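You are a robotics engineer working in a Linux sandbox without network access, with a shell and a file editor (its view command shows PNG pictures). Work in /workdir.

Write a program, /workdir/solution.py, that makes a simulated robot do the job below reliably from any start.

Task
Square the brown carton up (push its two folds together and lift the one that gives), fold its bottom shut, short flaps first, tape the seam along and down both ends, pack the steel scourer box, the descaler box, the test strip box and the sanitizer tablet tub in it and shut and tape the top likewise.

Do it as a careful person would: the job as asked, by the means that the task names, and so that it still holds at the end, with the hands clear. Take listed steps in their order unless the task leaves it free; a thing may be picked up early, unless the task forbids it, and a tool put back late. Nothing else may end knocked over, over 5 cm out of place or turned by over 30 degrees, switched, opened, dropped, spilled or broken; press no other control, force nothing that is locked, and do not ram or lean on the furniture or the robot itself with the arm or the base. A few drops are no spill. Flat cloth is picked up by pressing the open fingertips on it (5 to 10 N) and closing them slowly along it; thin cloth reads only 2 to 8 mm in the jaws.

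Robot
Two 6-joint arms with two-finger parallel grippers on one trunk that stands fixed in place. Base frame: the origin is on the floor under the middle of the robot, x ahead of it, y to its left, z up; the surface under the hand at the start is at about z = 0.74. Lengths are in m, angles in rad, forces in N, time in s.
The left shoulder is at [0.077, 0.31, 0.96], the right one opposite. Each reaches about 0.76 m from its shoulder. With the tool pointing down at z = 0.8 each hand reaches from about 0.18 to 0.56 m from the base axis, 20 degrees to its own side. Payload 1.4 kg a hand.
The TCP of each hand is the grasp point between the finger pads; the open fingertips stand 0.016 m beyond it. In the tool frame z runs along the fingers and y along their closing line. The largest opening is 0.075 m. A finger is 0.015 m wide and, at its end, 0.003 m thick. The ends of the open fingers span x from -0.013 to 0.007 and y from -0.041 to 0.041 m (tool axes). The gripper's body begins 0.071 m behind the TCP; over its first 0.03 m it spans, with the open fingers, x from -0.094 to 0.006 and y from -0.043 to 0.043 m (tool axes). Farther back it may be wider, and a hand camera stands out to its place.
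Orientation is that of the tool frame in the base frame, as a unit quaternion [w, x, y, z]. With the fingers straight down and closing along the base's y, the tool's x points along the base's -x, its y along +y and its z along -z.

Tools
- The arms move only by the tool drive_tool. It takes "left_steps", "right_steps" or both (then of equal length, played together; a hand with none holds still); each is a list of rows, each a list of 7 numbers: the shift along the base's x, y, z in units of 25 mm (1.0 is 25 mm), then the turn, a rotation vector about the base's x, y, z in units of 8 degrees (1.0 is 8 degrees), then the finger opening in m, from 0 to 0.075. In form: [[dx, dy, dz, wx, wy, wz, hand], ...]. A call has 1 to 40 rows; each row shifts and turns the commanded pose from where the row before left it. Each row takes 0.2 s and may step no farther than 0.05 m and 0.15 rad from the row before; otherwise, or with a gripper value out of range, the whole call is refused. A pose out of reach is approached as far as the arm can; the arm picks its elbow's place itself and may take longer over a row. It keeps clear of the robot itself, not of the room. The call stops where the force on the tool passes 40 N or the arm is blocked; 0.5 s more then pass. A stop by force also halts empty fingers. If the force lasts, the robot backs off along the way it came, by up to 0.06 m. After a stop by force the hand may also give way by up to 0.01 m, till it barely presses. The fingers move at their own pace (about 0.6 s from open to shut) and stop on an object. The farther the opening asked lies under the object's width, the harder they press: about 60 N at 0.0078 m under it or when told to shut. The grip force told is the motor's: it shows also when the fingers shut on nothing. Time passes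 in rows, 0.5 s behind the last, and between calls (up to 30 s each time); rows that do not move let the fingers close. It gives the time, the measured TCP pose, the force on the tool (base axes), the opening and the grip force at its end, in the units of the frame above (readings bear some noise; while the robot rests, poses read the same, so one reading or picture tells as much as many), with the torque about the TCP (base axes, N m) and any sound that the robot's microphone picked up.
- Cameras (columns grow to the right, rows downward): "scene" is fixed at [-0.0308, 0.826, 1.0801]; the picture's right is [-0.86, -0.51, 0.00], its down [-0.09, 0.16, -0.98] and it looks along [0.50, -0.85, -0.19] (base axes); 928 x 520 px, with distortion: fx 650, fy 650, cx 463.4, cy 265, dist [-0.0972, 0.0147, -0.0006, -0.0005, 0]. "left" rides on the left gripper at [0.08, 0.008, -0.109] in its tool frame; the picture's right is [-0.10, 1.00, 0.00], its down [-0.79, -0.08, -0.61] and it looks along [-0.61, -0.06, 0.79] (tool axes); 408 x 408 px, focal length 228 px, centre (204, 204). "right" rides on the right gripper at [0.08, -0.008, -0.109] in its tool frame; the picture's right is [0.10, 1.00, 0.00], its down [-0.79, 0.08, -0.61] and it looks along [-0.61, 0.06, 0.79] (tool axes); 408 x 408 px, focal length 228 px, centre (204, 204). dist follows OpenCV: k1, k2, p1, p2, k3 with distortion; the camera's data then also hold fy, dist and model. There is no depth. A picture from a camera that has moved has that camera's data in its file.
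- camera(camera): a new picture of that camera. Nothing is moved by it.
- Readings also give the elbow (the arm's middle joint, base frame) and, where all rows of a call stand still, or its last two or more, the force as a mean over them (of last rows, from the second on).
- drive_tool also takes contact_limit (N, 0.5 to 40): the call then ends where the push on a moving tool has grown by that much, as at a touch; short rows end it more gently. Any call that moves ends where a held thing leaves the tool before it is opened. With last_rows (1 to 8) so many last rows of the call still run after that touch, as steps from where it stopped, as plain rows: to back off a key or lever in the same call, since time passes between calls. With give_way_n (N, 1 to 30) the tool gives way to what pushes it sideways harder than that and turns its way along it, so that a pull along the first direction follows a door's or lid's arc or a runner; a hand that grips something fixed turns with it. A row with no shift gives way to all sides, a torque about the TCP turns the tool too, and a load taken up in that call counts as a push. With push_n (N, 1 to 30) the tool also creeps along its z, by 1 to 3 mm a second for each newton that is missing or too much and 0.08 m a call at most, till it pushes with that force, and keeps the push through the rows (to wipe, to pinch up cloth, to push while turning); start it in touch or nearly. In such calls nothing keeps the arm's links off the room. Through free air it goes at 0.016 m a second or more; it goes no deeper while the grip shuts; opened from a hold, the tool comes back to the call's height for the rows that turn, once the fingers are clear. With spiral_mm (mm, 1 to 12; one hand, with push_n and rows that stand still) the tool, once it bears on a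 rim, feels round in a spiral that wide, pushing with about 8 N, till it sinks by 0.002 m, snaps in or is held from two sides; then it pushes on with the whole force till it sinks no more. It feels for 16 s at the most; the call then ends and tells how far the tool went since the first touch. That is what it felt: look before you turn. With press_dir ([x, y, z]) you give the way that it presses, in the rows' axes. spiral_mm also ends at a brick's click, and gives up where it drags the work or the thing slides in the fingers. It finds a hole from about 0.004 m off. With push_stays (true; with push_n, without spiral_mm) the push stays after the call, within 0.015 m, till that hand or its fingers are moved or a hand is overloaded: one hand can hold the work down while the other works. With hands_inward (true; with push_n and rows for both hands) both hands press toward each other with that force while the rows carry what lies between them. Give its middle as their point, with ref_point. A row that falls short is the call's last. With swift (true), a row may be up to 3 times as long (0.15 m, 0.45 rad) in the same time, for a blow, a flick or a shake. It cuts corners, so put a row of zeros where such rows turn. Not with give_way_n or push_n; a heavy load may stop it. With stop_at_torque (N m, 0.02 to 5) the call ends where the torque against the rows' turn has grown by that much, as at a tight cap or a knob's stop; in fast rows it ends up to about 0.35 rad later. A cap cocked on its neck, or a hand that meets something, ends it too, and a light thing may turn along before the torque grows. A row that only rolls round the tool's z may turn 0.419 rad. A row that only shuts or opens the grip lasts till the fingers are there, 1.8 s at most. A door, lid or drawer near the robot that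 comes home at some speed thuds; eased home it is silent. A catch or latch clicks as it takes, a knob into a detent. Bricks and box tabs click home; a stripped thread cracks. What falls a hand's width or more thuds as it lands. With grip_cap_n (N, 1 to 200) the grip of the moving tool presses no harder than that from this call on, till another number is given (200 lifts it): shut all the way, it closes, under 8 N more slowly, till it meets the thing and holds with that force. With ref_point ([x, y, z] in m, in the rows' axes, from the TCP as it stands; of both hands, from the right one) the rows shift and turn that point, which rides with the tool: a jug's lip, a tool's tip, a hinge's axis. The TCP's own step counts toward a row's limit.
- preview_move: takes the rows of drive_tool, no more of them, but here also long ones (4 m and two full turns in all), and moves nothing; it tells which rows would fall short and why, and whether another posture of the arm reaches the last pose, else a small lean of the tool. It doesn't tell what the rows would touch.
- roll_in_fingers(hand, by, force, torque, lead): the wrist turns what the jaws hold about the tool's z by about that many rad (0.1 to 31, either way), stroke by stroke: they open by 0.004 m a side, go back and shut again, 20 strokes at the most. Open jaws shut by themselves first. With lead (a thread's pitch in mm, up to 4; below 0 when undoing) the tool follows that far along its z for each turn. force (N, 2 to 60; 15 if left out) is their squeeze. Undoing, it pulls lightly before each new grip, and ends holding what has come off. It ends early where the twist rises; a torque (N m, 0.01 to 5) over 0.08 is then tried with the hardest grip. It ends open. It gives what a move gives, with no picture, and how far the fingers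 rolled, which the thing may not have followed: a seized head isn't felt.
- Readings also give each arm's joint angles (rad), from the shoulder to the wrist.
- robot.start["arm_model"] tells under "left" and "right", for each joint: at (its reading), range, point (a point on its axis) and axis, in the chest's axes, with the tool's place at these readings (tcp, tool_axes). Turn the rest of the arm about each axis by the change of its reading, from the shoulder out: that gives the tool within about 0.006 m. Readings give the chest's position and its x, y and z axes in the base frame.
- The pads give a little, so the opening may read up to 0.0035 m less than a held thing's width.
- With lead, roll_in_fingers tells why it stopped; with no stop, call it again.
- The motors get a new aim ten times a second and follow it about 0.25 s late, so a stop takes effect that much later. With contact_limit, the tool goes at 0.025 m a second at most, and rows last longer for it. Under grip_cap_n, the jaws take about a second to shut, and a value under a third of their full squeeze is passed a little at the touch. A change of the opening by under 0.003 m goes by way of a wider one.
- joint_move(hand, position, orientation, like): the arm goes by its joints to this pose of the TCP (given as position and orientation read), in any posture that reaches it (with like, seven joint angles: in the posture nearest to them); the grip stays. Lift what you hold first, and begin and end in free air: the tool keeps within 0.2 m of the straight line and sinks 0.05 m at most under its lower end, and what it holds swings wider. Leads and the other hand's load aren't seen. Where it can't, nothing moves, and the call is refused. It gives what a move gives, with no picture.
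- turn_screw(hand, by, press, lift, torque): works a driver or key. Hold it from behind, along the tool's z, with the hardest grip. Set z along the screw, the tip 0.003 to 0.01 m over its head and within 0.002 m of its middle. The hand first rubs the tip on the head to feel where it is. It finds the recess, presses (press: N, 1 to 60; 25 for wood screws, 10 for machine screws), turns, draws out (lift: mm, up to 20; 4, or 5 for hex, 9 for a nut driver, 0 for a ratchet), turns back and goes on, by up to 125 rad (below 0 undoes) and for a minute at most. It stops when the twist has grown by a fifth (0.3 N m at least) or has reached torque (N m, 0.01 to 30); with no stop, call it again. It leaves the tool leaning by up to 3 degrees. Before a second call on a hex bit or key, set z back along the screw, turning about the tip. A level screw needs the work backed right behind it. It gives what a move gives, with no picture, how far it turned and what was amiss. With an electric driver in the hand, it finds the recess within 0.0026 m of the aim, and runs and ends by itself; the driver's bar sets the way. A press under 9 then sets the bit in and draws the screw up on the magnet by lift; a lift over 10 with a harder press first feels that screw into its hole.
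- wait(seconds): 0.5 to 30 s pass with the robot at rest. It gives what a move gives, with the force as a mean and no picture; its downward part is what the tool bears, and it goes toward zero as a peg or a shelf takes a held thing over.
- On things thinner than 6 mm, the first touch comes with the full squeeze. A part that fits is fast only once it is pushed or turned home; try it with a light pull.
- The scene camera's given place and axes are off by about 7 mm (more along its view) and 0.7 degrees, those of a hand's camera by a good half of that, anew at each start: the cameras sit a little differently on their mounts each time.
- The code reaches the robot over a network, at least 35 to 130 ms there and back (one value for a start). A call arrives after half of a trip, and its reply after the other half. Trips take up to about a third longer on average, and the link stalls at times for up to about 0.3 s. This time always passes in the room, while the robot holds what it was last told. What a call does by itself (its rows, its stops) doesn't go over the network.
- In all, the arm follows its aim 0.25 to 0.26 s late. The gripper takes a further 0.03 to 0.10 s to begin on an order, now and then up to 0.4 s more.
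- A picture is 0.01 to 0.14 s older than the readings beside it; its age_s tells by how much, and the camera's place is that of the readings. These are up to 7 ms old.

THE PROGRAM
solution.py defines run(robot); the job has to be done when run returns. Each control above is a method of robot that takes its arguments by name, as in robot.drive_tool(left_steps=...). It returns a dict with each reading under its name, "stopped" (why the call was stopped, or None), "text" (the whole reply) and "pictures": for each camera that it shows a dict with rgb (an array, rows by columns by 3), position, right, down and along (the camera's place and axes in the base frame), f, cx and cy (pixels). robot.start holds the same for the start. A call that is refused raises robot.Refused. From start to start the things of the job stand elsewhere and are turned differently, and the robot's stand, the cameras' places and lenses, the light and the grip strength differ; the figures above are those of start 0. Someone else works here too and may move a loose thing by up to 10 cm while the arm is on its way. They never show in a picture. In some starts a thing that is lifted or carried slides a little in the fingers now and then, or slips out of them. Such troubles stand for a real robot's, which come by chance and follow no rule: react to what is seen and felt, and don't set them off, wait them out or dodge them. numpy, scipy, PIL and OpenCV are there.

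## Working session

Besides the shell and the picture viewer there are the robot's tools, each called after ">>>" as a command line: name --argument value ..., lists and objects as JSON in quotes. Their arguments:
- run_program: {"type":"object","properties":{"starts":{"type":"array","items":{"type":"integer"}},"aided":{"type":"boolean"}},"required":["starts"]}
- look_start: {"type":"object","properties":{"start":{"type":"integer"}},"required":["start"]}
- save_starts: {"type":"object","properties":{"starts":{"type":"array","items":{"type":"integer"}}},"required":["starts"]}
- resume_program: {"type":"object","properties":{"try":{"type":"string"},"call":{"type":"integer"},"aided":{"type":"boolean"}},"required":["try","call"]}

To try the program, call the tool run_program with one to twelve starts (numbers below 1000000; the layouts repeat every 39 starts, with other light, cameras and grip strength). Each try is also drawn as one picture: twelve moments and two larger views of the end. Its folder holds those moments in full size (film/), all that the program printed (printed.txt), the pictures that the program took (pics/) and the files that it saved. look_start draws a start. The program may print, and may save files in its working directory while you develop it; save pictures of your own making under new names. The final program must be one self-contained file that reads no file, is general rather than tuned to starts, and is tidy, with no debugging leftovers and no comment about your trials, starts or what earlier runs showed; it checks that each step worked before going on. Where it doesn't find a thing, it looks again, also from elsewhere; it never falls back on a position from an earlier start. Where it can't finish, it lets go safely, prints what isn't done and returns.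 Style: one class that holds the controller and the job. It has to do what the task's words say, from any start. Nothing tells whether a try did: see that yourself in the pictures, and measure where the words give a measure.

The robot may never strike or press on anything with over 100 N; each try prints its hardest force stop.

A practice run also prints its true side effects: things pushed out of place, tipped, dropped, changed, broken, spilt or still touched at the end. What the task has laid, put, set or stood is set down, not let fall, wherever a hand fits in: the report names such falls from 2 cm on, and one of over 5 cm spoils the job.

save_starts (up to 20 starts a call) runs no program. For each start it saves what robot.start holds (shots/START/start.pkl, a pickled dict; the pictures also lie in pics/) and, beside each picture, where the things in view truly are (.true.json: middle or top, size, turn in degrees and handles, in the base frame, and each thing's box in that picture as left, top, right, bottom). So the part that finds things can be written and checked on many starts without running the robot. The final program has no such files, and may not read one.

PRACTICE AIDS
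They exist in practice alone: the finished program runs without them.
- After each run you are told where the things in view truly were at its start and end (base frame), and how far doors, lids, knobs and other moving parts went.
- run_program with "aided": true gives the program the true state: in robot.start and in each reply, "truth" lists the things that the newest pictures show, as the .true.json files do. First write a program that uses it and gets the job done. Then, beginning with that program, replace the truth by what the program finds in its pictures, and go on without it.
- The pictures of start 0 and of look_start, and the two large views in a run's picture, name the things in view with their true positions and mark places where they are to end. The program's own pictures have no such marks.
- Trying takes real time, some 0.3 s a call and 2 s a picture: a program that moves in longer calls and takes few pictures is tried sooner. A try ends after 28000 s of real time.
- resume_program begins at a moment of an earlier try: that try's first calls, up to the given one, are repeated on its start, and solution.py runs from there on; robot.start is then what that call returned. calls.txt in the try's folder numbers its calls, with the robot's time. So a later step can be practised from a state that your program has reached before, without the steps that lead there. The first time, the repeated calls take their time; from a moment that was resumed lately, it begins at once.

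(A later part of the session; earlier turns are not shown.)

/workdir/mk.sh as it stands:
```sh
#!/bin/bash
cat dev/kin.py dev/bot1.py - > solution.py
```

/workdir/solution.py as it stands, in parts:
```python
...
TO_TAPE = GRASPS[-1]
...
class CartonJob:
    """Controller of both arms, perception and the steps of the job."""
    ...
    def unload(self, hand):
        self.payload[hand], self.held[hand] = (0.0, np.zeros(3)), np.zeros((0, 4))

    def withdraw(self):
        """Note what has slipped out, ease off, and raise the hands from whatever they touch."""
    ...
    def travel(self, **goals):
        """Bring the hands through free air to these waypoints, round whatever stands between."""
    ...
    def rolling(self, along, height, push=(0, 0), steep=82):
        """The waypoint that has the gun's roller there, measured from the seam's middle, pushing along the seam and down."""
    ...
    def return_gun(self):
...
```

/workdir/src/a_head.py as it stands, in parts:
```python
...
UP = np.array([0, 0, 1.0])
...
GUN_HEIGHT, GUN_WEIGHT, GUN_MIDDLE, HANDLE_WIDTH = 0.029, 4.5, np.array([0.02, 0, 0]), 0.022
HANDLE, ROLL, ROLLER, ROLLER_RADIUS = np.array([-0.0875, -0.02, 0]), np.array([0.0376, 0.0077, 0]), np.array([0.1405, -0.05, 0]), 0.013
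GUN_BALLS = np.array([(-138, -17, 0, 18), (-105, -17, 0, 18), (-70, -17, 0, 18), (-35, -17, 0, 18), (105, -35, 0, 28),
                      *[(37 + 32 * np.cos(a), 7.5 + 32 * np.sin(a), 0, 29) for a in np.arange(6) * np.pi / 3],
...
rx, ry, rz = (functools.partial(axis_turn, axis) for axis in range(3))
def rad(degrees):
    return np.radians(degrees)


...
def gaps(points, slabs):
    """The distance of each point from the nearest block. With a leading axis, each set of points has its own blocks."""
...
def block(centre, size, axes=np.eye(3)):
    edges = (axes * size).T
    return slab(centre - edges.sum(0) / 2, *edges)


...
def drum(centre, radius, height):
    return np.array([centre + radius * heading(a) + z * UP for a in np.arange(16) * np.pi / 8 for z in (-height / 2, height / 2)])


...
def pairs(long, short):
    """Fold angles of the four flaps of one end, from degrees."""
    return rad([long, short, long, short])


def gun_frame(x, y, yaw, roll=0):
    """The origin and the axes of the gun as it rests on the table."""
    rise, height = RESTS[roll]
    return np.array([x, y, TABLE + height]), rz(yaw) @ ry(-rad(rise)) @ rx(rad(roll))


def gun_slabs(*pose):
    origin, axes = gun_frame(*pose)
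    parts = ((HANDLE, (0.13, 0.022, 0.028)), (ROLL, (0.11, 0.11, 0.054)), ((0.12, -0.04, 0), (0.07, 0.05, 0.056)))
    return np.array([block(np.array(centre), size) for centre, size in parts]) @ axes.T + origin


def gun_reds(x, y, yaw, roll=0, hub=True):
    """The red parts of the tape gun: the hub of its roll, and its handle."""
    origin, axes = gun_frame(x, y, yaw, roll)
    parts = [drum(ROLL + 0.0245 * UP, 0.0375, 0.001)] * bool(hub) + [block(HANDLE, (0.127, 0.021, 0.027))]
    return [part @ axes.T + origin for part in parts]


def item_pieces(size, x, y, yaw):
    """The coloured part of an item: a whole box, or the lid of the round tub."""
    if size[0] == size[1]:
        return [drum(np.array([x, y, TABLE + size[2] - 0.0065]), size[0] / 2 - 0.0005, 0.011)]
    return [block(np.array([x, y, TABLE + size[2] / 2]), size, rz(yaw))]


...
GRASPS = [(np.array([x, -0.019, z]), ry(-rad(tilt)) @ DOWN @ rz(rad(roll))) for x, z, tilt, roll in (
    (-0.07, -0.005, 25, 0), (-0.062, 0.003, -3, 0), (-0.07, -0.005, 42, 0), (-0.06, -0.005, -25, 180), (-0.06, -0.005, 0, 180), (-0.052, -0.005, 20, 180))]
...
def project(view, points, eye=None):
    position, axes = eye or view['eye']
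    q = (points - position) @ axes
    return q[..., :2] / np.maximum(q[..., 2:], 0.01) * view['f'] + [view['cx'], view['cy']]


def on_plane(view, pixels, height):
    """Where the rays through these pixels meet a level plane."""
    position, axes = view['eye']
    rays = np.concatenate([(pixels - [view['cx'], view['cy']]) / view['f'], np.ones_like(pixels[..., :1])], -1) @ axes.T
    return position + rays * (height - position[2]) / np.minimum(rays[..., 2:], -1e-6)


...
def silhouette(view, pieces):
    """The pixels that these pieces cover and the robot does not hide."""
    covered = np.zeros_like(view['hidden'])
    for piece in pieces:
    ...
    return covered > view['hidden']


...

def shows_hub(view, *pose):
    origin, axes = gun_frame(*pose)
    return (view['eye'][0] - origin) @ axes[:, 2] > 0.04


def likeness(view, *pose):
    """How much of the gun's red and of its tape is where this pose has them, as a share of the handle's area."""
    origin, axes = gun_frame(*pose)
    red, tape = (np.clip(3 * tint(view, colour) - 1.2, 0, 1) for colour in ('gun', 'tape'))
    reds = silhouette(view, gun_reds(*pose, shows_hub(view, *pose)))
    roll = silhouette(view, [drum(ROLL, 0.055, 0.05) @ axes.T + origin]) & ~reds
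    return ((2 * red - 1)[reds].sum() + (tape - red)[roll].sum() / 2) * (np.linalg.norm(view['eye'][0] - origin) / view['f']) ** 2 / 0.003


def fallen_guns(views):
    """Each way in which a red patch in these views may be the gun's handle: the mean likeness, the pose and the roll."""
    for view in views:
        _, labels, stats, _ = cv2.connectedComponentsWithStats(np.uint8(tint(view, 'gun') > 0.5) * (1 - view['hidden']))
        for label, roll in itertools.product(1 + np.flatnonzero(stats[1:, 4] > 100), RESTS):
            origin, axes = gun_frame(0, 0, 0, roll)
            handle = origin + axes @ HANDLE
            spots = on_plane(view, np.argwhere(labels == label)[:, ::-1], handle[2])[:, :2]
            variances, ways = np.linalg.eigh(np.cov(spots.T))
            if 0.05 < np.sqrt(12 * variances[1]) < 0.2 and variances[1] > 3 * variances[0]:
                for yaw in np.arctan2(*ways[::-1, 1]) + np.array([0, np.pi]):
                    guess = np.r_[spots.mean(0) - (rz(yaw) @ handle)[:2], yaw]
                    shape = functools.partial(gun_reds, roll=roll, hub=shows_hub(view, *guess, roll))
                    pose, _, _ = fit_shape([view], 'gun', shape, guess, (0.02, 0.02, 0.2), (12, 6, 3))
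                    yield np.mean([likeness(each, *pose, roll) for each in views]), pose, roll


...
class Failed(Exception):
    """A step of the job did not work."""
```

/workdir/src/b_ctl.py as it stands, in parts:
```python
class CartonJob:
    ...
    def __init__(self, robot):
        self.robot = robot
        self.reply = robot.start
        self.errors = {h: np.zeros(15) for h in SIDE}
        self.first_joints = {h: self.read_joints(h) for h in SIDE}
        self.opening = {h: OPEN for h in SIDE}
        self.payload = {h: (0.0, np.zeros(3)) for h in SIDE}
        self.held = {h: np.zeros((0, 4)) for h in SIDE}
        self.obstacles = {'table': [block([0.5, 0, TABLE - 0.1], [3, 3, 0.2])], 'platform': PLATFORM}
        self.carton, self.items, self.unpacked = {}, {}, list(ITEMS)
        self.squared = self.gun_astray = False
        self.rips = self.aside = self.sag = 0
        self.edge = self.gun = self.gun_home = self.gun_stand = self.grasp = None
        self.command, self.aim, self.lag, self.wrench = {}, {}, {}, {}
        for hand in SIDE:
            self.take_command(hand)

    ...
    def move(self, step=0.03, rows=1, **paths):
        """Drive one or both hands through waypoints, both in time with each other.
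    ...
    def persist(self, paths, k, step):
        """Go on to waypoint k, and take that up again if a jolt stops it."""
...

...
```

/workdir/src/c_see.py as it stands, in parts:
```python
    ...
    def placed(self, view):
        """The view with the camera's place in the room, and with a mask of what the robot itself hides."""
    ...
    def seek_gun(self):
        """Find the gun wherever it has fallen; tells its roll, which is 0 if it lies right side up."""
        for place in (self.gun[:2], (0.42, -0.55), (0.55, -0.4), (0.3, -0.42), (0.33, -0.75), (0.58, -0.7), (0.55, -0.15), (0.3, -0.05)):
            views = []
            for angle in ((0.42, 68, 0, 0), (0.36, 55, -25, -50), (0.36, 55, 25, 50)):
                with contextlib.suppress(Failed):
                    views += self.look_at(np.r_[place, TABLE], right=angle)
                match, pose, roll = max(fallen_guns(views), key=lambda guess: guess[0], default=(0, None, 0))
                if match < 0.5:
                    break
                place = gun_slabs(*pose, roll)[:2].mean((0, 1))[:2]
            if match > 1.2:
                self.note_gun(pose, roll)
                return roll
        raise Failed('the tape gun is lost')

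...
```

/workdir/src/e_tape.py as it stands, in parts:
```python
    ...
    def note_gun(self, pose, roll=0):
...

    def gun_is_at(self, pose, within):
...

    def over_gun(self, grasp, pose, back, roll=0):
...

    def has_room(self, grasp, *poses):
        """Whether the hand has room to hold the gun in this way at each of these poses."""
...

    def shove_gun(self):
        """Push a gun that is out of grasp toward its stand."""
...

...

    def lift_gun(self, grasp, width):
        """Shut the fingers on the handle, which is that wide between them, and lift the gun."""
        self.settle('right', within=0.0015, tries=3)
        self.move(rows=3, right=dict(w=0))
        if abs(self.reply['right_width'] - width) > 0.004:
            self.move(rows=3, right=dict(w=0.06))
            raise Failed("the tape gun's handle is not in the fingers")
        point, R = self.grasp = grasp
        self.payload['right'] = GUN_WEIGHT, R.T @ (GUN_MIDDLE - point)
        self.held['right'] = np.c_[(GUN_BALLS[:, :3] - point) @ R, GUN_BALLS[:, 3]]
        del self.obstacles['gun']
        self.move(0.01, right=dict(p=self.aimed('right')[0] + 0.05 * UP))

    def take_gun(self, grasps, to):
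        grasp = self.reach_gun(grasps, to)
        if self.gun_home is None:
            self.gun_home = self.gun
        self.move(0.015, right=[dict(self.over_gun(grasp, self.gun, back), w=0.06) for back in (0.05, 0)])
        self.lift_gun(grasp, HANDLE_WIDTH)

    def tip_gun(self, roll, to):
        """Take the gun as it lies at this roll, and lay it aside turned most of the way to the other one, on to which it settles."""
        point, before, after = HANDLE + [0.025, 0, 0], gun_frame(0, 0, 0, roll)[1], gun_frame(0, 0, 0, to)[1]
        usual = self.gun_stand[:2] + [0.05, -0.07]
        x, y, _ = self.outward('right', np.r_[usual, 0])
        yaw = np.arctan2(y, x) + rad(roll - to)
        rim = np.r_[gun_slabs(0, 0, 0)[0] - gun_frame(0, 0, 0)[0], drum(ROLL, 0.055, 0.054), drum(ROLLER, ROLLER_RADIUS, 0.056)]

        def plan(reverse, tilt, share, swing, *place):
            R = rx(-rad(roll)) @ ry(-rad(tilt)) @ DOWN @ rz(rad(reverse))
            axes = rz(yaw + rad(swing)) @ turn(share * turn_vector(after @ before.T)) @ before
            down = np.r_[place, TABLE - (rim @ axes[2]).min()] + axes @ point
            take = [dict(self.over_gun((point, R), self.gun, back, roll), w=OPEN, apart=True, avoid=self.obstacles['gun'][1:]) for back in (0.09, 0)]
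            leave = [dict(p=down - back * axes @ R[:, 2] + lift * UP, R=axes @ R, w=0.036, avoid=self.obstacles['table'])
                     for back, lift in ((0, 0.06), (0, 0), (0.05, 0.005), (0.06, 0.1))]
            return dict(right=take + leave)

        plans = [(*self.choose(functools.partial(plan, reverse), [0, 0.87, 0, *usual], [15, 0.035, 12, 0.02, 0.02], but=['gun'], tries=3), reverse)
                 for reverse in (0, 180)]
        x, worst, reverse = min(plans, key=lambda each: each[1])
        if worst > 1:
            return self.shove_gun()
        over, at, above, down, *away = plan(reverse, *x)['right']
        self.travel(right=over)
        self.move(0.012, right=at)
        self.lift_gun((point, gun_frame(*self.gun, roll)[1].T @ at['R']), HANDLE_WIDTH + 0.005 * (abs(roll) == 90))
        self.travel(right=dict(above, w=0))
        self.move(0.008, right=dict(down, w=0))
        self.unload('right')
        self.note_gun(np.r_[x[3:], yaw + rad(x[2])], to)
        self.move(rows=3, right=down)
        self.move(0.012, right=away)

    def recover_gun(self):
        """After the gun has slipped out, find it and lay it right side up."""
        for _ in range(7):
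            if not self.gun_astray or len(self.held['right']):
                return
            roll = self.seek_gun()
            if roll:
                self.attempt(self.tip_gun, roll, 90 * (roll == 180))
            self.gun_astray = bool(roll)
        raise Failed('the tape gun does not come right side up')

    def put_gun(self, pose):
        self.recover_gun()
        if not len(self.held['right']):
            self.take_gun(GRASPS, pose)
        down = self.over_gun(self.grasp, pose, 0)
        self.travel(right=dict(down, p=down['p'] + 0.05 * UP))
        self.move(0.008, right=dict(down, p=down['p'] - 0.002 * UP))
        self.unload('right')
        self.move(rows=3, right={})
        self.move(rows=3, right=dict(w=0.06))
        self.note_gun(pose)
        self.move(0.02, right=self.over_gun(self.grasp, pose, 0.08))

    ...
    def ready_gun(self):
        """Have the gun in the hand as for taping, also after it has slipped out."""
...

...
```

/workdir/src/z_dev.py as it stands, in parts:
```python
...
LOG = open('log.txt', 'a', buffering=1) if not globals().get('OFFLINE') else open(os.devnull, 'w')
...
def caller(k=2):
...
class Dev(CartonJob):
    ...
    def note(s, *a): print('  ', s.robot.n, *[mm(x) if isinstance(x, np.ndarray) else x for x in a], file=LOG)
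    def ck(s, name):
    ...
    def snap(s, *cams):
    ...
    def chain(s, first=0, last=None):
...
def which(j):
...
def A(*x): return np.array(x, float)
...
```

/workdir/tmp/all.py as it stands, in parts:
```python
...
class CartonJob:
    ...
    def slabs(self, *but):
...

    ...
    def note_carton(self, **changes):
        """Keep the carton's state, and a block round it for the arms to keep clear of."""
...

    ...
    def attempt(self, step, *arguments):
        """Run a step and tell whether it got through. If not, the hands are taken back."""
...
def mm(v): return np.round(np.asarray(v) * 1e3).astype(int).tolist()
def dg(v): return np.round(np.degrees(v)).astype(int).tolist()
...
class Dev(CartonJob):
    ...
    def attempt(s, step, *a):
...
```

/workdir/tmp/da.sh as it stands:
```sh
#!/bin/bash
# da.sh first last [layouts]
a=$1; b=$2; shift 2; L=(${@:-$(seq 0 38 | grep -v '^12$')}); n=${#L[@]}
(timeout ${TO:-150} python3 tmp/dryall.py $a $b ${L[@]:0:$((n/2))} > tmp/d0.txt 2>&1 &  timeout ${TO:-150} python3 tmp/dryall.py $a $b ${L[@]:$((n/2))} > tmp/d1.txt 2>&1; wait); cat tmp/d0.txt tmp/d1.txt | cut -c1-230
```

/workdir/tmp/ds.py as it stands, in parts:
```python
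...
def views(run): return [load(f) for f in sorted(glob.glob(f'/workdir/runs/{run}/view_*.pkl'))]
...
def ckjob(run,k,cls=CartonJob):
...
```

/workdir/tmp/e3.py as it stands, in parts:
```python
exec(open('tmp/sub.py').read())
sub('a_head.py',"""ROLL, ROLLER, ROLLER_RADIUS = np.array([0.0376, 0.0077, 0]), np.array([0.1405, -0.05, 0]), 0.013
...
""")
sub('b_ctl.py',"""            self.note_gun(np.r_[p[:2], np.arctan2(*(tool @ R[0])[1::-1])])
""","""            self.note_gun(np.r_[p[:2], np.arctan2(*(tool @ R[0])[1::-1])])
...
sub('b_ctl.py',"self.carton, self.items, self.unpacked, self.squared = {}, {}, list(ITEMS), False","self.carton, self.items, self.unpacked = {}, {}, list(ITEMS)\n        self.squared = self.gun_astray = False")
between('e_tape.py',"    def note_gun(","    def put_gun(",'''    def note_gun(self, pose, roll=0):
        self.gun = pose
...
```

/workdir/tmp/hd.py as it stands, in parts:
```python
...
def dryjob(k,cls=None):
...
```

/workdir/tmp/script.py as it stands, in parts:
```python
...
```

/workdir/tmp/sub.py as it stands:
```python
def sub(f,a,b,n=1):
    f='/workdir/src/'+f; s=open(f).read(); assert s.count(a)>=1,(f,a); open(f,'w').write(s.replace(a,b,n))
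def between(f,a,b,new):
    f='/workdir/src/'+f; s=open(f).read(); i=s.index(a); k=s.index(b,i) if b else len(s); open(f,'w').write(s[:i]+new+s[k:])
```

View /workdir/tmp/v.png

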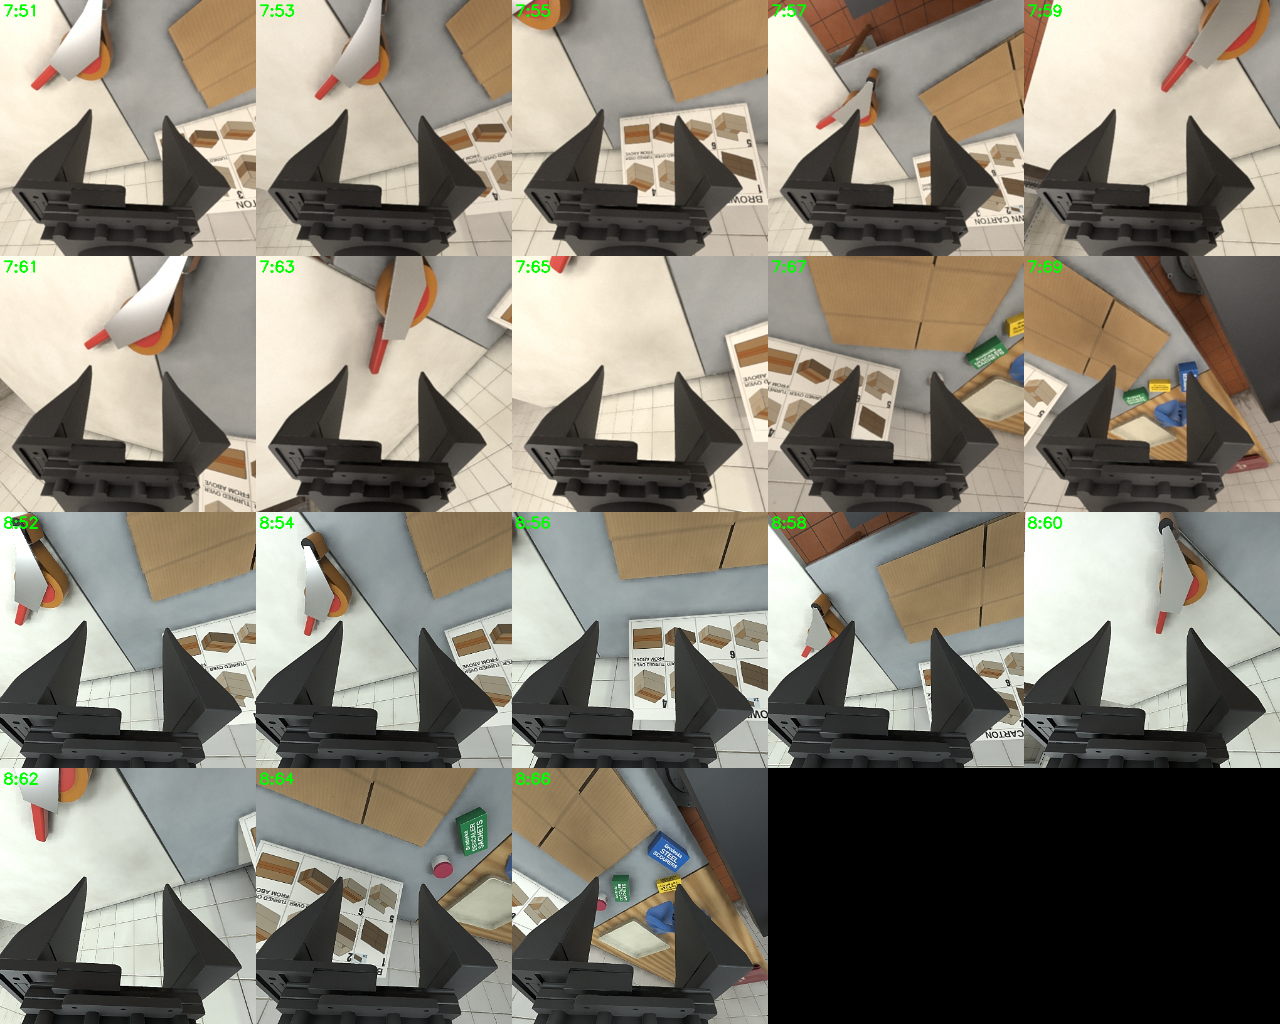

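```bash
cd /workdir; cat > tmp/t14.py <<'E'
exec(open('tmp/ds.py').read())
ims=[]
for run,ns in (('078_start7',(57,59,63)),('078_start8',(60,))):
    j=ckjob(run,2); V=[j.placed(v) for v in views(run) if v['n'] in ns]
    for v in V:
        t=v['truth']['red tape gun']; o,ax=gun_frame(*t['centre'][:2],rad(t['yaw']),180)
        X,Y=np.meshgrid(np.arange(-.18,.18,.0005),np.arange(.08,-.1,-.0005))
        row=[]
        for z in (-.027,-.012):
            uv=project(v,np.dstack([X,Y,0*X+z])@ax.T+o).astype(np.float32)
            im=cv2.remap(v['rgb'],uv[...,0],uv[...,1],cv2.INTER_LINEAR)
            for x in range(-16,17,4): cv2.line(im,(360+20*x,0),(360+20*x,360),(0,255*(x==0),255),1)
            for y in range(-8,9,4): cv2.line(im,(0,160-20*y),(720,160-20*y),(0,255*(y==0),255),1)
            row.append(im)
        ims.append(np.hstack(row))
cv2.imwrite('tmp/v.png',np.vstack(ims)[...,::-1])
E
python3 tmp/t14.py; grep -n "^def silhouette" -A10 src/a_head.py; grep -n "^def fit_shape" -A8 src/a_head.py; grep -n "def find_gun" -B14 -A14 src/c_see.py
```

```text
402:def silhouette(view, pieces):
403-    """The pixels that these pieces cover and the robot does not hide."""
404-    covered = np.zeros_like(view['hidden'])
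405-    for piece in pieces:
406-        cv2.fillConvexPoly(covered, cv2.convexHull(np.int32(np.clip(project(view, piece), -3000, 3000) * 16)), 1, 8, 4)
407-    return covered > view['hidden']
408-
409-
410-def overreach(views, colour, pieces):
411-    """How many pixels of other colours the silhouette covers."""
412-    return sum(np.maximum(1 - tint(view, colour) / 0.4, 0)[silhouette(view, pieces)].sum() for view in views)
453:def fit_shape(views, colour, shape, guess, leeway, reaches=(8, 4, 3), sway=0):
454-    """The shape's parameters that fit these views, how many points of its silhouette lie on an edge, and their share of those in view.
455-
456-    With `sway`, each camera may be a little off its place.
457-    """
458-    n, shape = len(guess), functools.cache(shape)
459-    slack = np.tile(np.repeat([0.002, 0.005], 3), len(views) * sway)
460-
461-    def scene(x):
134-            view['paper'] = np.clip((view['rgb'].min(2) / np.median(card.mean(1)) - 1.2) / 0.35, 0, 1.2) if len(card) else 0.0 * view['hidden']
135-        self.edge = grid[ending.argmax() + 2, 0, 0] if ending.max() > 20 else PLATFORM[..., 0].max()
136-        _, guess = search(views, 'paper', leaflet, np.array([0.68, self.carton['y']]), 0.15, 0.015, rad(np.arange(-115, -64, 5)))
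137-        self.obstacles['leaflet'] = leaflet(*fit_shape(views, 'paper', leaflet, guess, (0.02, 0.02, 0.1))[0])
138-
139-    def make_out_gun(self, views, near):
140-        """Note the gun if these views show it about there; tells whether they do."""
141-        _, guess = search(views, 'gun', gun_reds, near, 0.14, 0.01, near[2] + rad(np.arange(-36, 37, 6)))
142-        pose, matched, share = fit_shape(views, 'gun', gun_reds, guess, (0.02, 0.02, 0.2))
143-        found = matched >= 40 and share > 0.5 and any(in_sight(view, gun_reds(*pose)[1])[1].mean() > 0.3 for view in views)
144-        if found:
145-            self.note_gun(pose)
146-        return found
147-
148:    def find_gun(self, near, views=()):
149-        """Find the gun about there, from more and more places if need be."""
150-        if views and self.make_out_gun(views, near):
151-            return
152-        for aside, angle in (((0, 0), (0.36, 65, 0, -70)), ((0, 0), (0.36, 65, 0, 70)), ((0.12, -0.05), (0.42, 50, 0, 0)), ((-0.08, 0.15), (0.4, 70, 0, 0))):
153-            with contextlib.suppress(Failed):
154-                views = self.look_at(np.r_[near[:2] + aside, TABLE], right=angle)
155-                if self.make_out_gun(views, near) or self.make_out_gun(views, search(views, 'gun', gun_reds, near, 0.3, 0.015, rad(np.arange(0, 360, 9)))[1]):
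156-                    return
157-        self.gun_astray = True
158-        raise Failed('the tape gun cannot be found')
159-
160-    def seek_gun(self):
161-        """Find the gun wherever it has fallen; tells its roll, which is 0 if it lies right side up."""
162-        for place in (self.gun[:2], (0.42, -0.55), (0.55, -0.4), (0.3, -0.42), (0.33, -0.75), (0.58, -0.7), (0.55, -0.15), (0.3, -0.05)):
```

View /workdir/tmp/v.png

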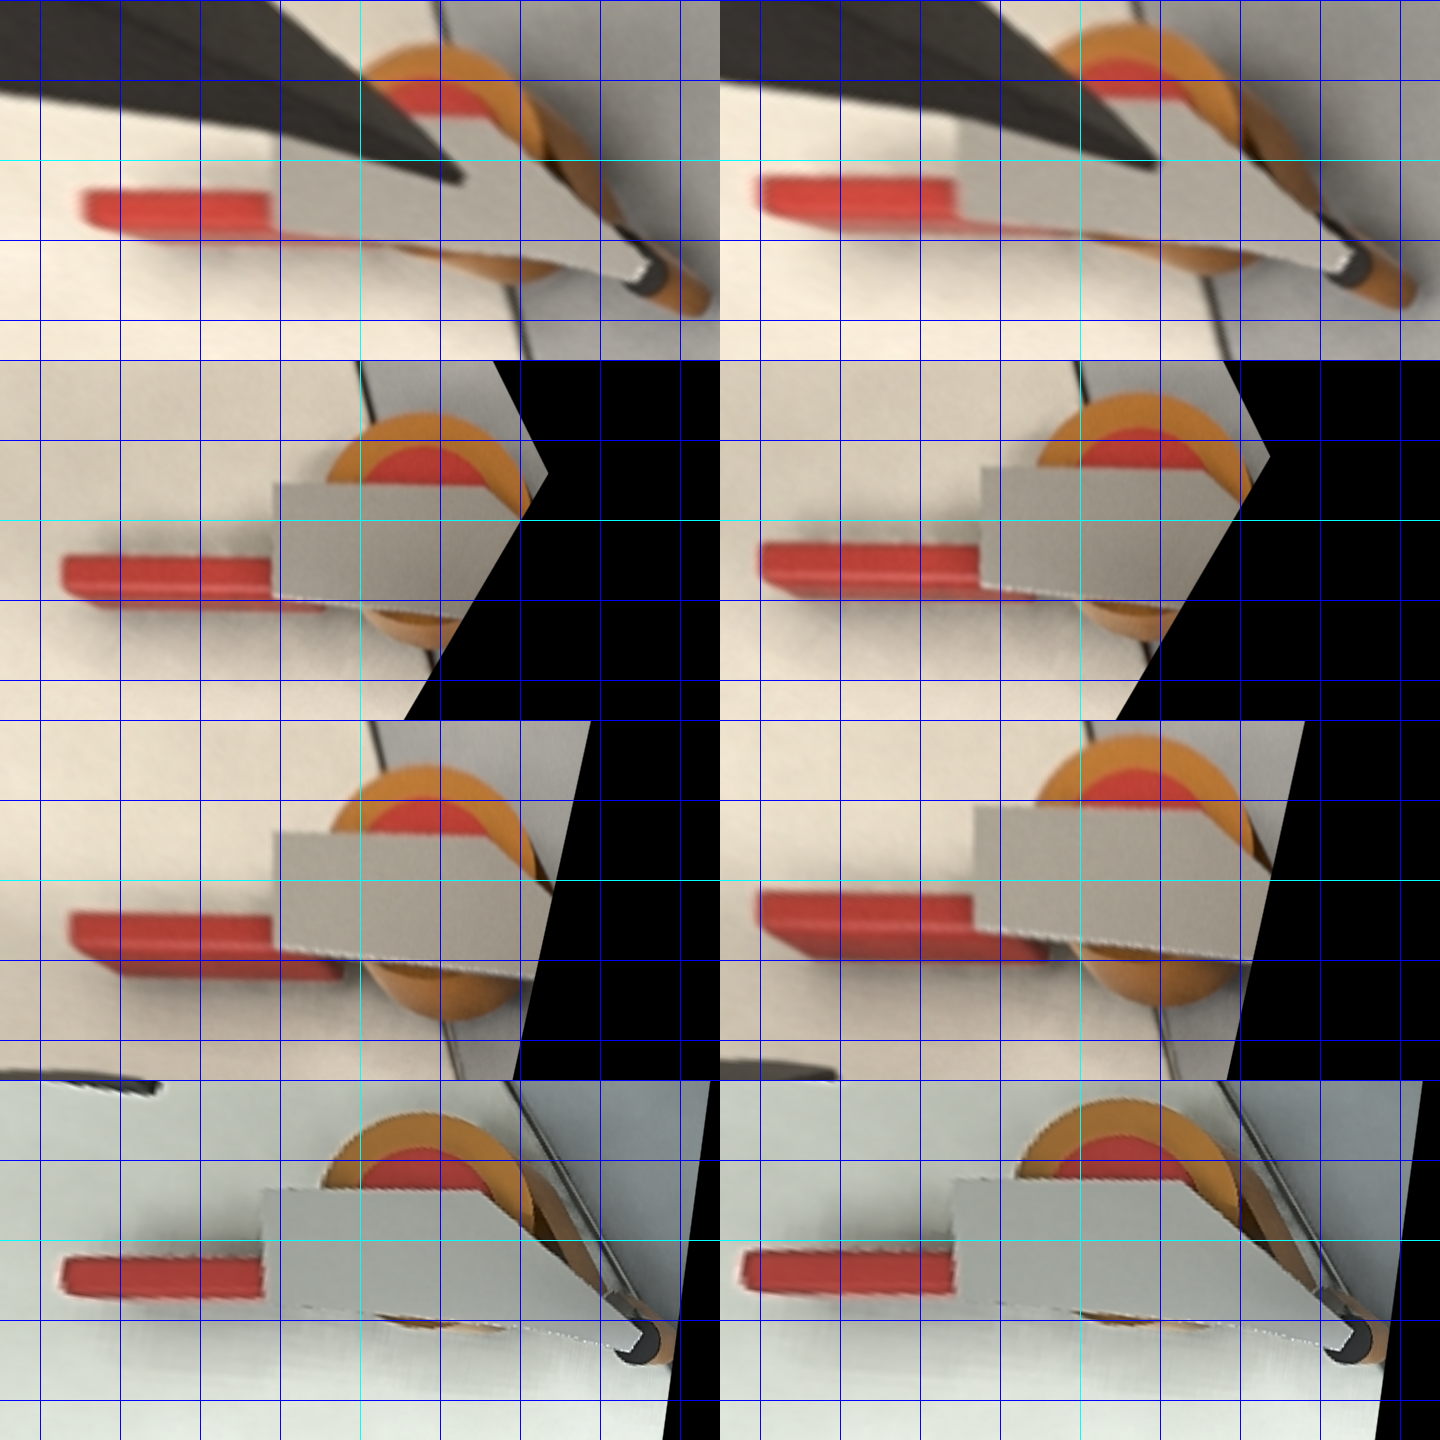

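```bash
cd /workdir; cp -r src src_old_0555; python3 - <<'E'
exec(open('tmp/sub.py').read())
sub('a_head.py','''GUN_BALLS = np.array(''','''PLATE = np.array([(-45, 22, -28), (62, 22, -28), (142, -45, -28), (135, -56, -28), (-45, -33, -28)]) / 1000
GUN_BALLS = np.array(''')
between('a_head.py','def gun_reds(','def item_pieces','''def gun_reds(x, y, yaw, roll=0, side=1):
    """The red parts of the tape gun, hub and handle, as they show from its open side (1), from its rim (0) or behind its steel plate (-1)."""
    origin, axes = gun_frame(x, y, yaw, roll)
    hub, handle = drum(ROLL + 0.0245 * side * UP, 0.0375, 0.001), block(HANDLE, (0.127, 0.021, 0.027))
    if side < 0:
        hub, handle = hub[hub[:, 1] > 0.02], np.minimum(handle, [-0.055, 1, 1])
    return [part @ axes.T + origin for part in [hub] * abs(side) + [handle]]


''')
between('a_head.py','def shows_hub(','def likeness','''def side_seen(view, *pose):
    origin, axes = gun_frame(*pose)
    return int(np.digitize((view['eye'][0] - origin) @ axes[:, 2], (-0.06, 0.04))) - 1


''')
sub('a_head.py','''    reds = silhouette(view, gun_reds(*pose, shows_hub(view, *pose)))
    roll = silhouette(view, [drum(ROLL, 0.055, 0.05) @ axes.T + origin]) & ~reds
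''','''    side = side_seen(view, *pose)
    bare = ~silhouette(view, [PLATE @ axes.T + origin] * (side < 0))
    reds = silhouette(view, gun_reds(*pose, side)) & bare
    roll = silhouette(view, [drum(ROLL, 0.055, 0.05) @ axes.T + origin]) & bare & ~reds
''')
sub('a_head.py','''                    guess = np.r_[spots.mean(0) - (rz(yaw) @ handle)[:2], yaw]
                    shape = functools.partial(gun_reds, roll=roll, hub=shows_hub(view, *guess, roll))
''','''                    shape = functools.partial(gun_reds, roll=roll, side=side_seen(view, *spots.mean(0), yaw, roll))
                    guess = np.r_[spots.mean(0) - shape(0, 0, yaw)[-1].mean(0)[:2], yaw]
''')
sub('a_head.py','''            origin, axes = gun_frame(0, 0, 0, roll)
            handle = origin + axes @ HANDLE
            spots = on_plane(view, np.argwhere(labels == label)[:, ::-1], handle[2])[:, :2]
''','''            spots = on_plane(view, np.argwhere(labels == label)[:, ::-1], gun_slabs(0, 0, 0, roll)[0, :, 2].mean())[:, :2]
''')
E
grep -n "^def between" -A8 tmp/sub.py; grep -n "^def drum" -A5 src/a_head.py
cat > tmp/t12.py <<'E'
exec(open('tmp/ds.py').read())
for run,ns in (('078_start7',(59,61,63)),('078_start7',(51,53,57)),('078_start8',(52,54,60)),('078_start9',(57,59,61)),('078_start2',(72,74,76)),('078_start6',(57,59,61)),('071_start30',(225,227,229))):
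    j=ckjob(run,2); V=[j.placed(v) for v in views(run) if v['n'] in ns]
    t=V[0]['truth']['red tape gun']; print(run,t['centre'],t['yaw'],t['tilt'])
    for vs in [[v] for v in V]+[V[:3]]:
        t0=time.time(); G=sorted(fallen_guns(vs),key=lambda g:-g[0])
        print('  ',[v['n'] for v in vs],'%.1fs'%(time.time()-t0),[(round(float(g[0]),2),mm(g[1][:2]),dg(g[1][2]),g[2]) for g in G[:3]])
E
python3 tmp/t12.py
```

```text
3:def between(f,a,b,new):
4-    f='/workdir/src/'+f; s=open(f).read(); i=s.index(a); k=s.index(b,i) if b else len(s); open(f,'w').write(s[:i]+new+s[k:])
214:def drum(centre, radius, height):
215-    return np.array([centre + radius * heading(a) + z * UP for a in np.arange(16) * np.pi / 8 for z in (-height / 2, height / 2)])
216-
217-
218-def carton_slabs(corner, bottom, top):
219-    """Walls and flaps about the carton's middle: x along the long walls, z from bottom to top.
078_start7 [0.37, -0.601, 0.767] 104.0 176
   [59] 0.4s [(1.82, [368, -607], 106, 180), (0.49, [381, -815], 284, 180), (0.47, [394, -808], 281, -90)]
   [61] 0.4s [(1.12, [374, -608], 105, 180), (0.11, [351, -632], 111, -90), (-0.07, [388, -814], 285, 180)]
   [63] 0.4s [(1.24, [374, -607], 105, 180), (0.54, [382, -811], 282, 180), (0.52, [377, -801], 271, -90)]
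   [59, 61, 63] 1.3s [(1.24, [368, -607], 106, 180), (1.17, [374, -608], 105, 180), (1.06, [374, -607], 105, 180)]
078_start7 [0.37, -0.601, 0.767] 104.0 176
   [51] 0.4s [(1.38, [372, -605], 105, 180), (0.71, [393, -833], 285, 180), (0.2, [349, -628], 110, -90)]
   [53] 0.4s [(1.12, [370, -607], 105, 180), (0.17, [345, -631], 111, -90), (0.04, [388, -823], 286, 180)]
   [57] 0.2s [(0.59, [374, -608], 106, 180), (0.08, [359, -622], 107, 90), (-0.01, [390, -787], 278, -90)]
   [51, 53, 57] 1.0s [(0.97, [372, -605], 105, 180), (0.96, [370, -607], 105, 180), (0.87, [374, -608], 106, 180)]
078_start8 [0.385, -0.726, 0.767] 120.0 176
   [52] 0.4s [(2.12, [391, -729], 121, 180), (0.17, [386, -737], 114, -90), (-0.04, [460, -924], 300, 180)]
   [54] 0.4s [(1.55, [391, -732], 120, 180), (0.16, [387, -738], 113, -90), (-0.08, [372, -631], 121, 90)]
   [60] 0.4s [(1.08, [393, -732], 120, 180), (0.15, [374, -763], 127, -90), (-0.04, [463, -928], 301, 180)]
   [52, 54, 60] 1.3s [(1.57, [391, -732], 120, 180), (1.56, [391, -729], 121, 180), (1.52, [393, -732], 120, 180)]
078_start9 [0.454, -0.706, 0.789] 90.0 90
   [57] 0.4s [(1.09, [452, -715], 90, -90), (0.41, [501, -721], 78, 180), (0.34, [439, -718], 96, 90)]
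   [59] 0.4s [(0.85, [461, -719], 87, -90), (0.7, [484, -724], 79, 90), (0.48, [515, -722], 73, 180)]
   [61] 0.2s [(4.34, [460, -706], 92, -90), (1.49, [534, -696], 72, 180), (1.18, [415, -881], 244, 180)]
   [57, 59, 61] 1.2s [(1.98, [452, -715], 90, -90), (1.94, [460, -706], 92, -90), (1.63, [461, -719], 87, -90)]
078_start2 [0.351, -0.631, 0.789] 84.0 90
   [72] 0.4s [(2.82, [353, -631], 86, -90), (1.44, [374, -625], 78, 90), (1.09, [307, -813], 246, -90)]
   [74] 0.4s [(2.0, [351, -640], 85, -90), (1.41, [371, -642], 77, 90), (0.81, [319, -813], 254, -90)]
   [76] 0.2s [(4.42, [354, -633], 86, -90), (1.2, [417, -630], 70, 180), (1.15, [299, -800], 243, 180)]
   [72, 74, 76] 1.1s [(3.04, [354, -633], 86, -90), (3.02, [353, -631], 86, -90), (2.7, [351, -640], 85, -90)]
078_start6 [0.531, -0.626, 0.769] 79.0 0
   [57] 0.2s [(0.82, [517, -637], 100, 180), (0.79, [510, -661], 80, 0), (0.3, [477, -824], 245, -90)]
   [59] 0.2s [(3.37, [531, -633], 79, 0), (1.56, [545, -628], 85, -90), (0.98, [492, -817], 245, -90)]
   [61] 0.2s [(4.87, [534, -628], 78, 0), (3.13, [548, -630], 87, -90), (1.19, [502, -798], 254, 180)]
   [57, 59, 61] 0.7s [(3.11, [531, -633], 79, 0), (3.09, [534, -628], 78, 0), (1.94, [545, -628], 85, -90)]
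071_start30 [0.512, -0.422, 0.789] 89.0 90
   [225] 0.4s [(3.77, [513, -420], 90, -90), (2.53, [514, -602], 257, 0), (2.24, [497, -596], 253, 90)]
   [227] 0.2s [(3.49, [510, -427], 90, -90), (1.06, [564, -415], 77, 180), (1.04, [547, -413], 77, 90)]
   [229] 0.4s [(4.54, [512, -426], 90, -90), (1.75, [541, -409], 81, 90), (1.59, [560, -411], 80, 180)]
   [225, 227, 229] 1.0s [(3.83, [512, -426], 90, -90), (3.69, [513, -420], 90, -90), (3.69, [510, -427], 90, -90)]
```

```bash
cd /workdir; python3 - <<'E'
exec(open('tmp/sub.py').read())
sub('c_see.py','if match > 1.2:','if match > 0.85:')
sub('e_tape.py','''    def lift_gun(self, grasp, width):
        """Shut the fingers on the handle, which is that wide between them, and lift the gun."""''','''    def lift_gun(self, grasp, wider=0.004):
        """Shut the fingers on the handle and lift the gun. On its rim, the handle is `wider` between them."""''')
sub('e_tape.py',"if abs(self.reply['right_width'] - width) > 0.004:","if not -0.004 < self.reply['right_width'] - HANDLE_WIDTH < wider:")
sub('e_tape.py',"self.lift_gun(grasp, HANDLE_WIDTH)","self.lift_gun(grasp)")
sub('e_tape.py',"@ at['R']), HANDLE_WIDTH + 0.005 * (abs(roll) == 90))","@ at['R']), 0.02)")
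sub('e_tape.py',"HANDLE + [0.025, 0, 0]","HANDLE + [0.01, 0, 0]")
sub('e_tape.py','''        self.move(rows=3, right=down)
        self.move(0.012, right=away)
''','''        with contextlib.suppress(Failed):
            self.move(rows=6, right=down)
        for k in range(2):
            self.persist(dict(right=away), k, 0.012)
''')
sub('e_tape.py',"R=axes @ R, w=0.036, avoid","R=axes @ R, w=0.045, avoid")
between('e_tape.py','    def recover_gun(self):','        down = self.over_gun(self.grasp, pose, 0)','''    def fetch_gun(self):
        """Bring the gun to its stand, turned as far toward the way it is to lie there as the hand can turn it in one go."""
        off = np.angle(np.exp(1j * (self.gun - self.gun_stand)[2]))
        poses = [self.gun_stand + [0, 0, share * off] for share in (0, 0.25, 0.5, 0.75)]
        self.move_gun(next((pose for pose in poses if any(self.has_room(grasp, self.gun, pose) for grasp in GRASPS)), poses[0]))
        self.gun_astray = not self.gun_is_at(self.gun_stand, 0.04)

    def recover_gun(self):
        """After the gun has slipped out, find it, lay it right side up and bring it to its stand."""
        while self.gun_astray and not len(self.held['right']):
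            self.searches += 1
            if self.searches > 14:
                raise Failed('the tape gun cannot be taken up again')
            roll = self.seek_gun()
            if roll:
                self.attempt(self.tip_gun, roll, 90 * (roll == 180))
            else:
                self.attempt(self.fetch_gun)

    def put_gun(self, pose):
        self.recover_gun()
        self.move_gun(pose)

    def move_gun(self, pose):
        if not len(self.held['right']):
            self.take_gun(GRASPS, pose)
''')
sub('b_ctl.py','self.rips = self.aside = self.sag = 0','self.rips = self.searches = self.aside = self.sag = 0')
E
cat tmp/t13.py | head -30; cat tmp/t8.py | head -30; cat tmp/hd.py | cut -c1-220; cat b.sh
```

```text
exec(open('/workdir/tmp/hd.py').read())
class D(Dev):
    def shove(s,hand,name,edge,way,far):
        Dev.shove(s,hand,name,edge,way,far); s.log+='s'
k=int(sys.argv[1])
for x,y in ((.51,-.45),(.35,-.65),(.3,-.5),(.55,-.6)):
 for roll in (90,-90,180):
  print(k,x,y,roll,end=': ')
  for yaw in range(0,360,60):
    j=dryjob(k,D); j.log=''; j.chain(1,2); j.squared=True; j.note_carton(x=.39,y=-.2,yaw=-1.3,corner=np.pi/2,roll=-np.pi,bottom=pairs(90,90)); j.note_gun(A(x,y,rad(yaw)),roll); j.worst={}
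    if gaps(j.obstacles['gun'].reshape(-1,3),j.slabs('gun','table')).min()<0: print('-',end=' '); continue
    try: j.tip_gun(roll,90*(roll==180)); print('ok'+j.log,end=' ')
    except Failed as e: print('F'+j.log+str(e)[9:22],end=' ')
  print(flush=True)
exec(open('/workdir/tmp/hd.py').read())
class D(Dev):
    def shove(s,hand,name,edge,way,far):
        Dev.shove(s,hand,name,edge,way,far); s.log+='s'; s.note_gun(s.gun+far*way)
for k in (22,24):
  j=dryjob(k)
  for g in GRASPS[:0]:
    P=dict(right=[dict(j.over_gun(g,j.gun,b),w=.06) for b in (.07,0)]); print(k,j.why(P,['gun']))
for x,y in ((.59,-.59),(.5,-.45),(.3,-.5),(.27,-.38),(.45,-.7),(.56,-.35),(.25,-.65)):
  print(x,y,end=': ')
  for yaw in range(0,360,30):
    j=dryjob(8,D); j.log=''; j.chain(1,2); j.squared=True; j.note_carton(x=.39,y=-.2,yaw=-1.3,corner=np.pi/2,roll=-np.pi,bottom=pairs(90,90)); j.note_gun(A(x,y,rad(yaw)))
    if gaps(j.obstacles['gun'][0].reshape(-1,3),j.slabs('gun','table')).min()<0 or gaps(j.obstacles['gun'][1:].reshape(-1,3),j.slabs('gun','table')).min()<0: print('-',end=' '); continue
    try: j.ready_gun(); print('ok'+j.log,end=' ')
    except Failed as e: print('F'+j.log+str(e)[9:13],end=' ')
  print(flush=True)
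import os; os.environ["OPENBLAS_NUM_THREADS"]="1"
import sys,glob
RESUME=None; OFFLINE=True
exec(compile(''.join(open(f).read() for f in sorted(glob.glob('/workdir/src/[a-z]_*.py'))),'/workdir/tmp/all.py','exec')); open('/workdir/tmp/all.py','w').write(''.join(open(f).read() for f in sorted(glob.glob('/workdir/
class R0: start=pickle.load(open('/workdir/shots/8/start.pkl','rb'))
L=pickle.load(open('/workdir/tmp/lay.pkl','rb'))
def parked(j):
    for h in SIDE: j.aim[h]=rad([25*SIDE[h],0,78,72,0,0])
def gripped():
    f=sys._getframe()
    while f:
        if f.f_code.co_name=='take_gun': return .022
        if f.f_code.co_name=='tip_gun': return .024
        if 'size' in f.f_locals and f.f_code.co_name=='carry_item': return f.f_locals['size'][1]
        f=f.f_back
    return 0.
class Fake:
    Refused=RuntimeError; time=0
    def __init__(s,k=8): s.start=pickle.load(open(f'/workdir/shots/{k}/start.pkl','rb'))
    def state(s):
        o=dict(s.start,stopped=None,text='t:',t=s.time); J=s.J
        for h,sd in SIDE.items():
            a=J.aim[h]; g=-sd; o[h+'_joint angles']=[g*a[0],a[1],0,a[2],a[3],np.pi/2-g*a[4],g*a[5]]; o[h+'_width']=max(J.opening[h],gripped())
        return o
    def drive_tool(s,**k): s.time+=.6+.2*max(len(v) for n,v in k.items() if 'steps' in n); return s.state()
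    def wait(s,seconds): s.time+=seconds; return s.state()
    def joint_move(s,**k): return s.state()
    def camera(s,camera): return s.start
def dryjob(k,cls=None):
    r=Fake(k); j=r.J=(cls or Dev)(Spy(r,0)); j.dry=True; T=L[k]; parked(j); j.reply=r.state()
    for h in SIDE: j.command[h]=forward(h,j.aim[h])[:2]
    x,y=T['m'][:2]; j.note_carton(x=x,y=y,yaw=rad(T['yaw']),roll=-np.pi/2,corner=rad(2),bottom=np.zeros(4),top=np.zeros(4))
    for n in ITEMS: j.note_item(n,A(*T[n]['centre'][:2],TABLE),rad(T[n]['yaw']),ITEMS[n])
    g=T.get('red tape gun',{}); j.note_gun(A(*g['centre'][:2],rad(g['yaw'])) if 'centre' in g else A(x+.04,y-.28,0))
    t=T.get('blue tea towel',{}); j.edge=max(.162,t['centre'][0]-.192 if 'centre' in t else x-.2); j.obstacles['leaflet']=leaflet(max(x+.25,.575),y-.03,-np.pi/2)
    return j
#!/bin/bash
# ./b.sh <<E (RESUME=..., def script(j)) E  -> solution.py
cat > tmp/script.py; cat src/[a-z]_*.py tmp/script.py > solution.py; python3 -m py_compile solution.py
```

```bash
cd /workdir; python3 - <<'E'
exec(open('tmp/sub.py').read())
between('e_tape.py',"        poses = [self.gun_stand + [0, 0, share * off]","    def recover_gun","""        for share in (0, 0.25, 0.5, 0.75):
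            pose = self.gun_stand + [0, 0, share * off]
            if any(self.has_room(grasp, self.gun, pose) for grasp in GRASPS):
                self.move_gun(pose)
                self.gun_astray = bool(share)
                return
        self.shove_gun()

""")
E
sed -n 105,114p src/z_dev.py; nproc
cat > tmp/t8.py <<'E'
exec(open('/workdir/tmp/hd.py').read())
class D(Dev):
    def shove(s,hand,name,edge,way,far):
        Dev.shove(s,hand,name,edge,way,far); s.log+='s'; s.note_gun(s.gun+far*way)
    def seek_gun(s): s.log+='.'; return 0
k=int(sys.argv[1])
for x,y in ((.59,-.59),(.5,-.45),(.3,-.5),(.38,-.6),(.45,-.7),(.53,-.63),(.25,-.65),(.38,-.72))[k::4]:
  print(x,y,end=': ')
  for yaw in range(0,360,30):
    j=dryjob(8,D); j.log=''; j.chain(1,2); j.squared=True; j.note_carton(x=.39,y=-.2,yaw=-1.3,corner=np.pi/2,roll=-np.pi,bottom=pairs(90,90)); j.note_gun(A(x,y,rad(yaw))); j.gun_astray=True
    if gaps(j.obstacles['gun'].reshape(-1,3),j.slabs('gun','table')).min()<0: print('-',end=' '); continue
    try: j.ready_gun(); print('%d:ok'%yaw+j.log,end=' ')
    except Failed as e: print('%d:F'%yaw+j.log[:6],end=' ')
  print(flush=True)
E
for k in 0 1 2 3; do timeout 170 python3 tmp/t8.py $k > tmp/t8_$k.txt 2>&1 & done; wait; cat tmp/t8_?.txt | grep -v Trouble | cut -c1-300
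```

```text
    def make_out_gun(s, views, near):
        if s.dry: return True
        ok = CartonJob.make_out_gun(s, views, near); t = s.things().get('red tape gun')
        s.note('gun', ok, caller(3), *([s.gun[:2], dg(s.gun[2]), 'moved', s.gun[:2] - near[:2]] if ok else []), *(['err', s.gun[:2] - t['centre'][:2], dg(s.gun[2] - rad(t['yaw'])), 'tilt', t['tilt']] if ok and t else []))
        return ok
    def seek_gun(s):
        if s.dry: return s.fake_roll
        n = s.robot.n; roll = CartonJob.seek_gun(s); t = s.things().get('red tape gun')
        s.note('seek', roll, s.robot.n - n, 'calls', s.gun[:2], dg(s.gun[2]), *(['true', A(*t['centre']), t['yaw'], 'tilt', t['tilt']] if t else []))
        return roll
2
0.59 -0.59: 0:ok. 30:ok.s. 60:ok.s.s. 90:ok.s.s. 120:ok.s.s. 150:ok.s. 180:ok.s. 210:ok.s. 240:ok.s. 270:ok. 300:ok. 330:ok. 
0.45 -0.7: 0:ok. 30:ok.s. 60:ok.s. 90:ok.s. 120:ok.s. 150:ok.s. 180:ok.s. 210:ok.s. 240:ok. 270:ok. 300:ok. 330:ok. 
0.5 -0.45: 0:ok. - 60:ok. 90:ok. - - 180:ok. 210:ok. 240:ok. - 300:ok.s. 330:ok. 
0.53 -0.63: 0:ok. 30:ok.s. 60:ok.s. 90:ok.s. 120:ok.s. 150:ok.s. 180:ok.s. 210:ok.s. 240:ok.s. 270:ok. 300:ok. 330:ok. 
0.3 -0.5: 0:ok. 30:ok. 60:ok. 90:ok. 120:ok. 150:ok. - 210:ok. 240:ok. 270:ok. 300:ok. 330:ok. 
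0.25 -0.65: 0:ok. 30:ok. 60:ok. 90:ok. 120:ok. 150:ok. 180:ok. 210:ok. 240:ok. 270:ok. 300:ok. 330:ok. 
0.38 -0.6: 0:ok. 30:ok. 60:ok. 90:ok. 120:ok. 150:ok. 180:ok. 210:ok. 240:ok. 270:ok. 300:ok. 330:ok. 
0.38 -0.72: 0:ok. 30:ok.s. 60:ok.s. 90:ok.s. 120:ok. 150:ok. 180:ok. 210:ok. 240:ok. 270:ok. 300:ok. 330:ok. 
```

```bash
cd /workdir
./b.sh <<'E'
RESUME=None
def script(j):
    k = which(j); print('which', k, file=LOG)
    j.chain(0, 2)
    if k not in (6, 7, 8, 9): return j.chain(2, 3)
    j.take_gun([TO_TAPE], j.gun_stand)
    was = dict(j.carton); j.carton.update(x=.39, y=-.3, yaw=-1.3, roll=-np.pi, corner=np.pi/2, bottom=pairs(90, 90))
    to = j.rolling(*{6: (-.17, -.065), 7: (-.2, .03), 8: (-.17, .05), 9: (-.18, -.065)}[k], steep={6: 82, 7: 70, 8: 82, 9: 60}[k]); j.carton = was
    j.travel(right=to); j.move(rows=3, right=dict(w=.06)); j.unload('right'); j.withdraw()
    t = j.snap('scene', 'right').get('red tape gun'); j.note('dropped', t and (t['centre'], t['yaw'], t['tilt']))
    j.ck('d'); j.searches = 7
    j.put_gun(j.gun_stand); j.return_gun()
E
python3 - <<'E'
exec(open('/workdir/tmp/sub.py').read())
sub('z_dev.py','''    def seek_gun(s):''','''    def lift_gun(s, *a):
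        try: CartonJob.lift_gun(s, *a)
        finally: s.note('lift_gun', caller(), 'w', s.reply['right_width'])
    def seek_gun(s):''')
E
cat src/[a-z]_*.py tmp/script.py > solution.py; python3 -m py_compile solution.py; (TO=400 tmp/da.sh 9 11 25 5 3 36 > tmp/dry10.txt 2>&1 &)
```

```text
(no output)
```

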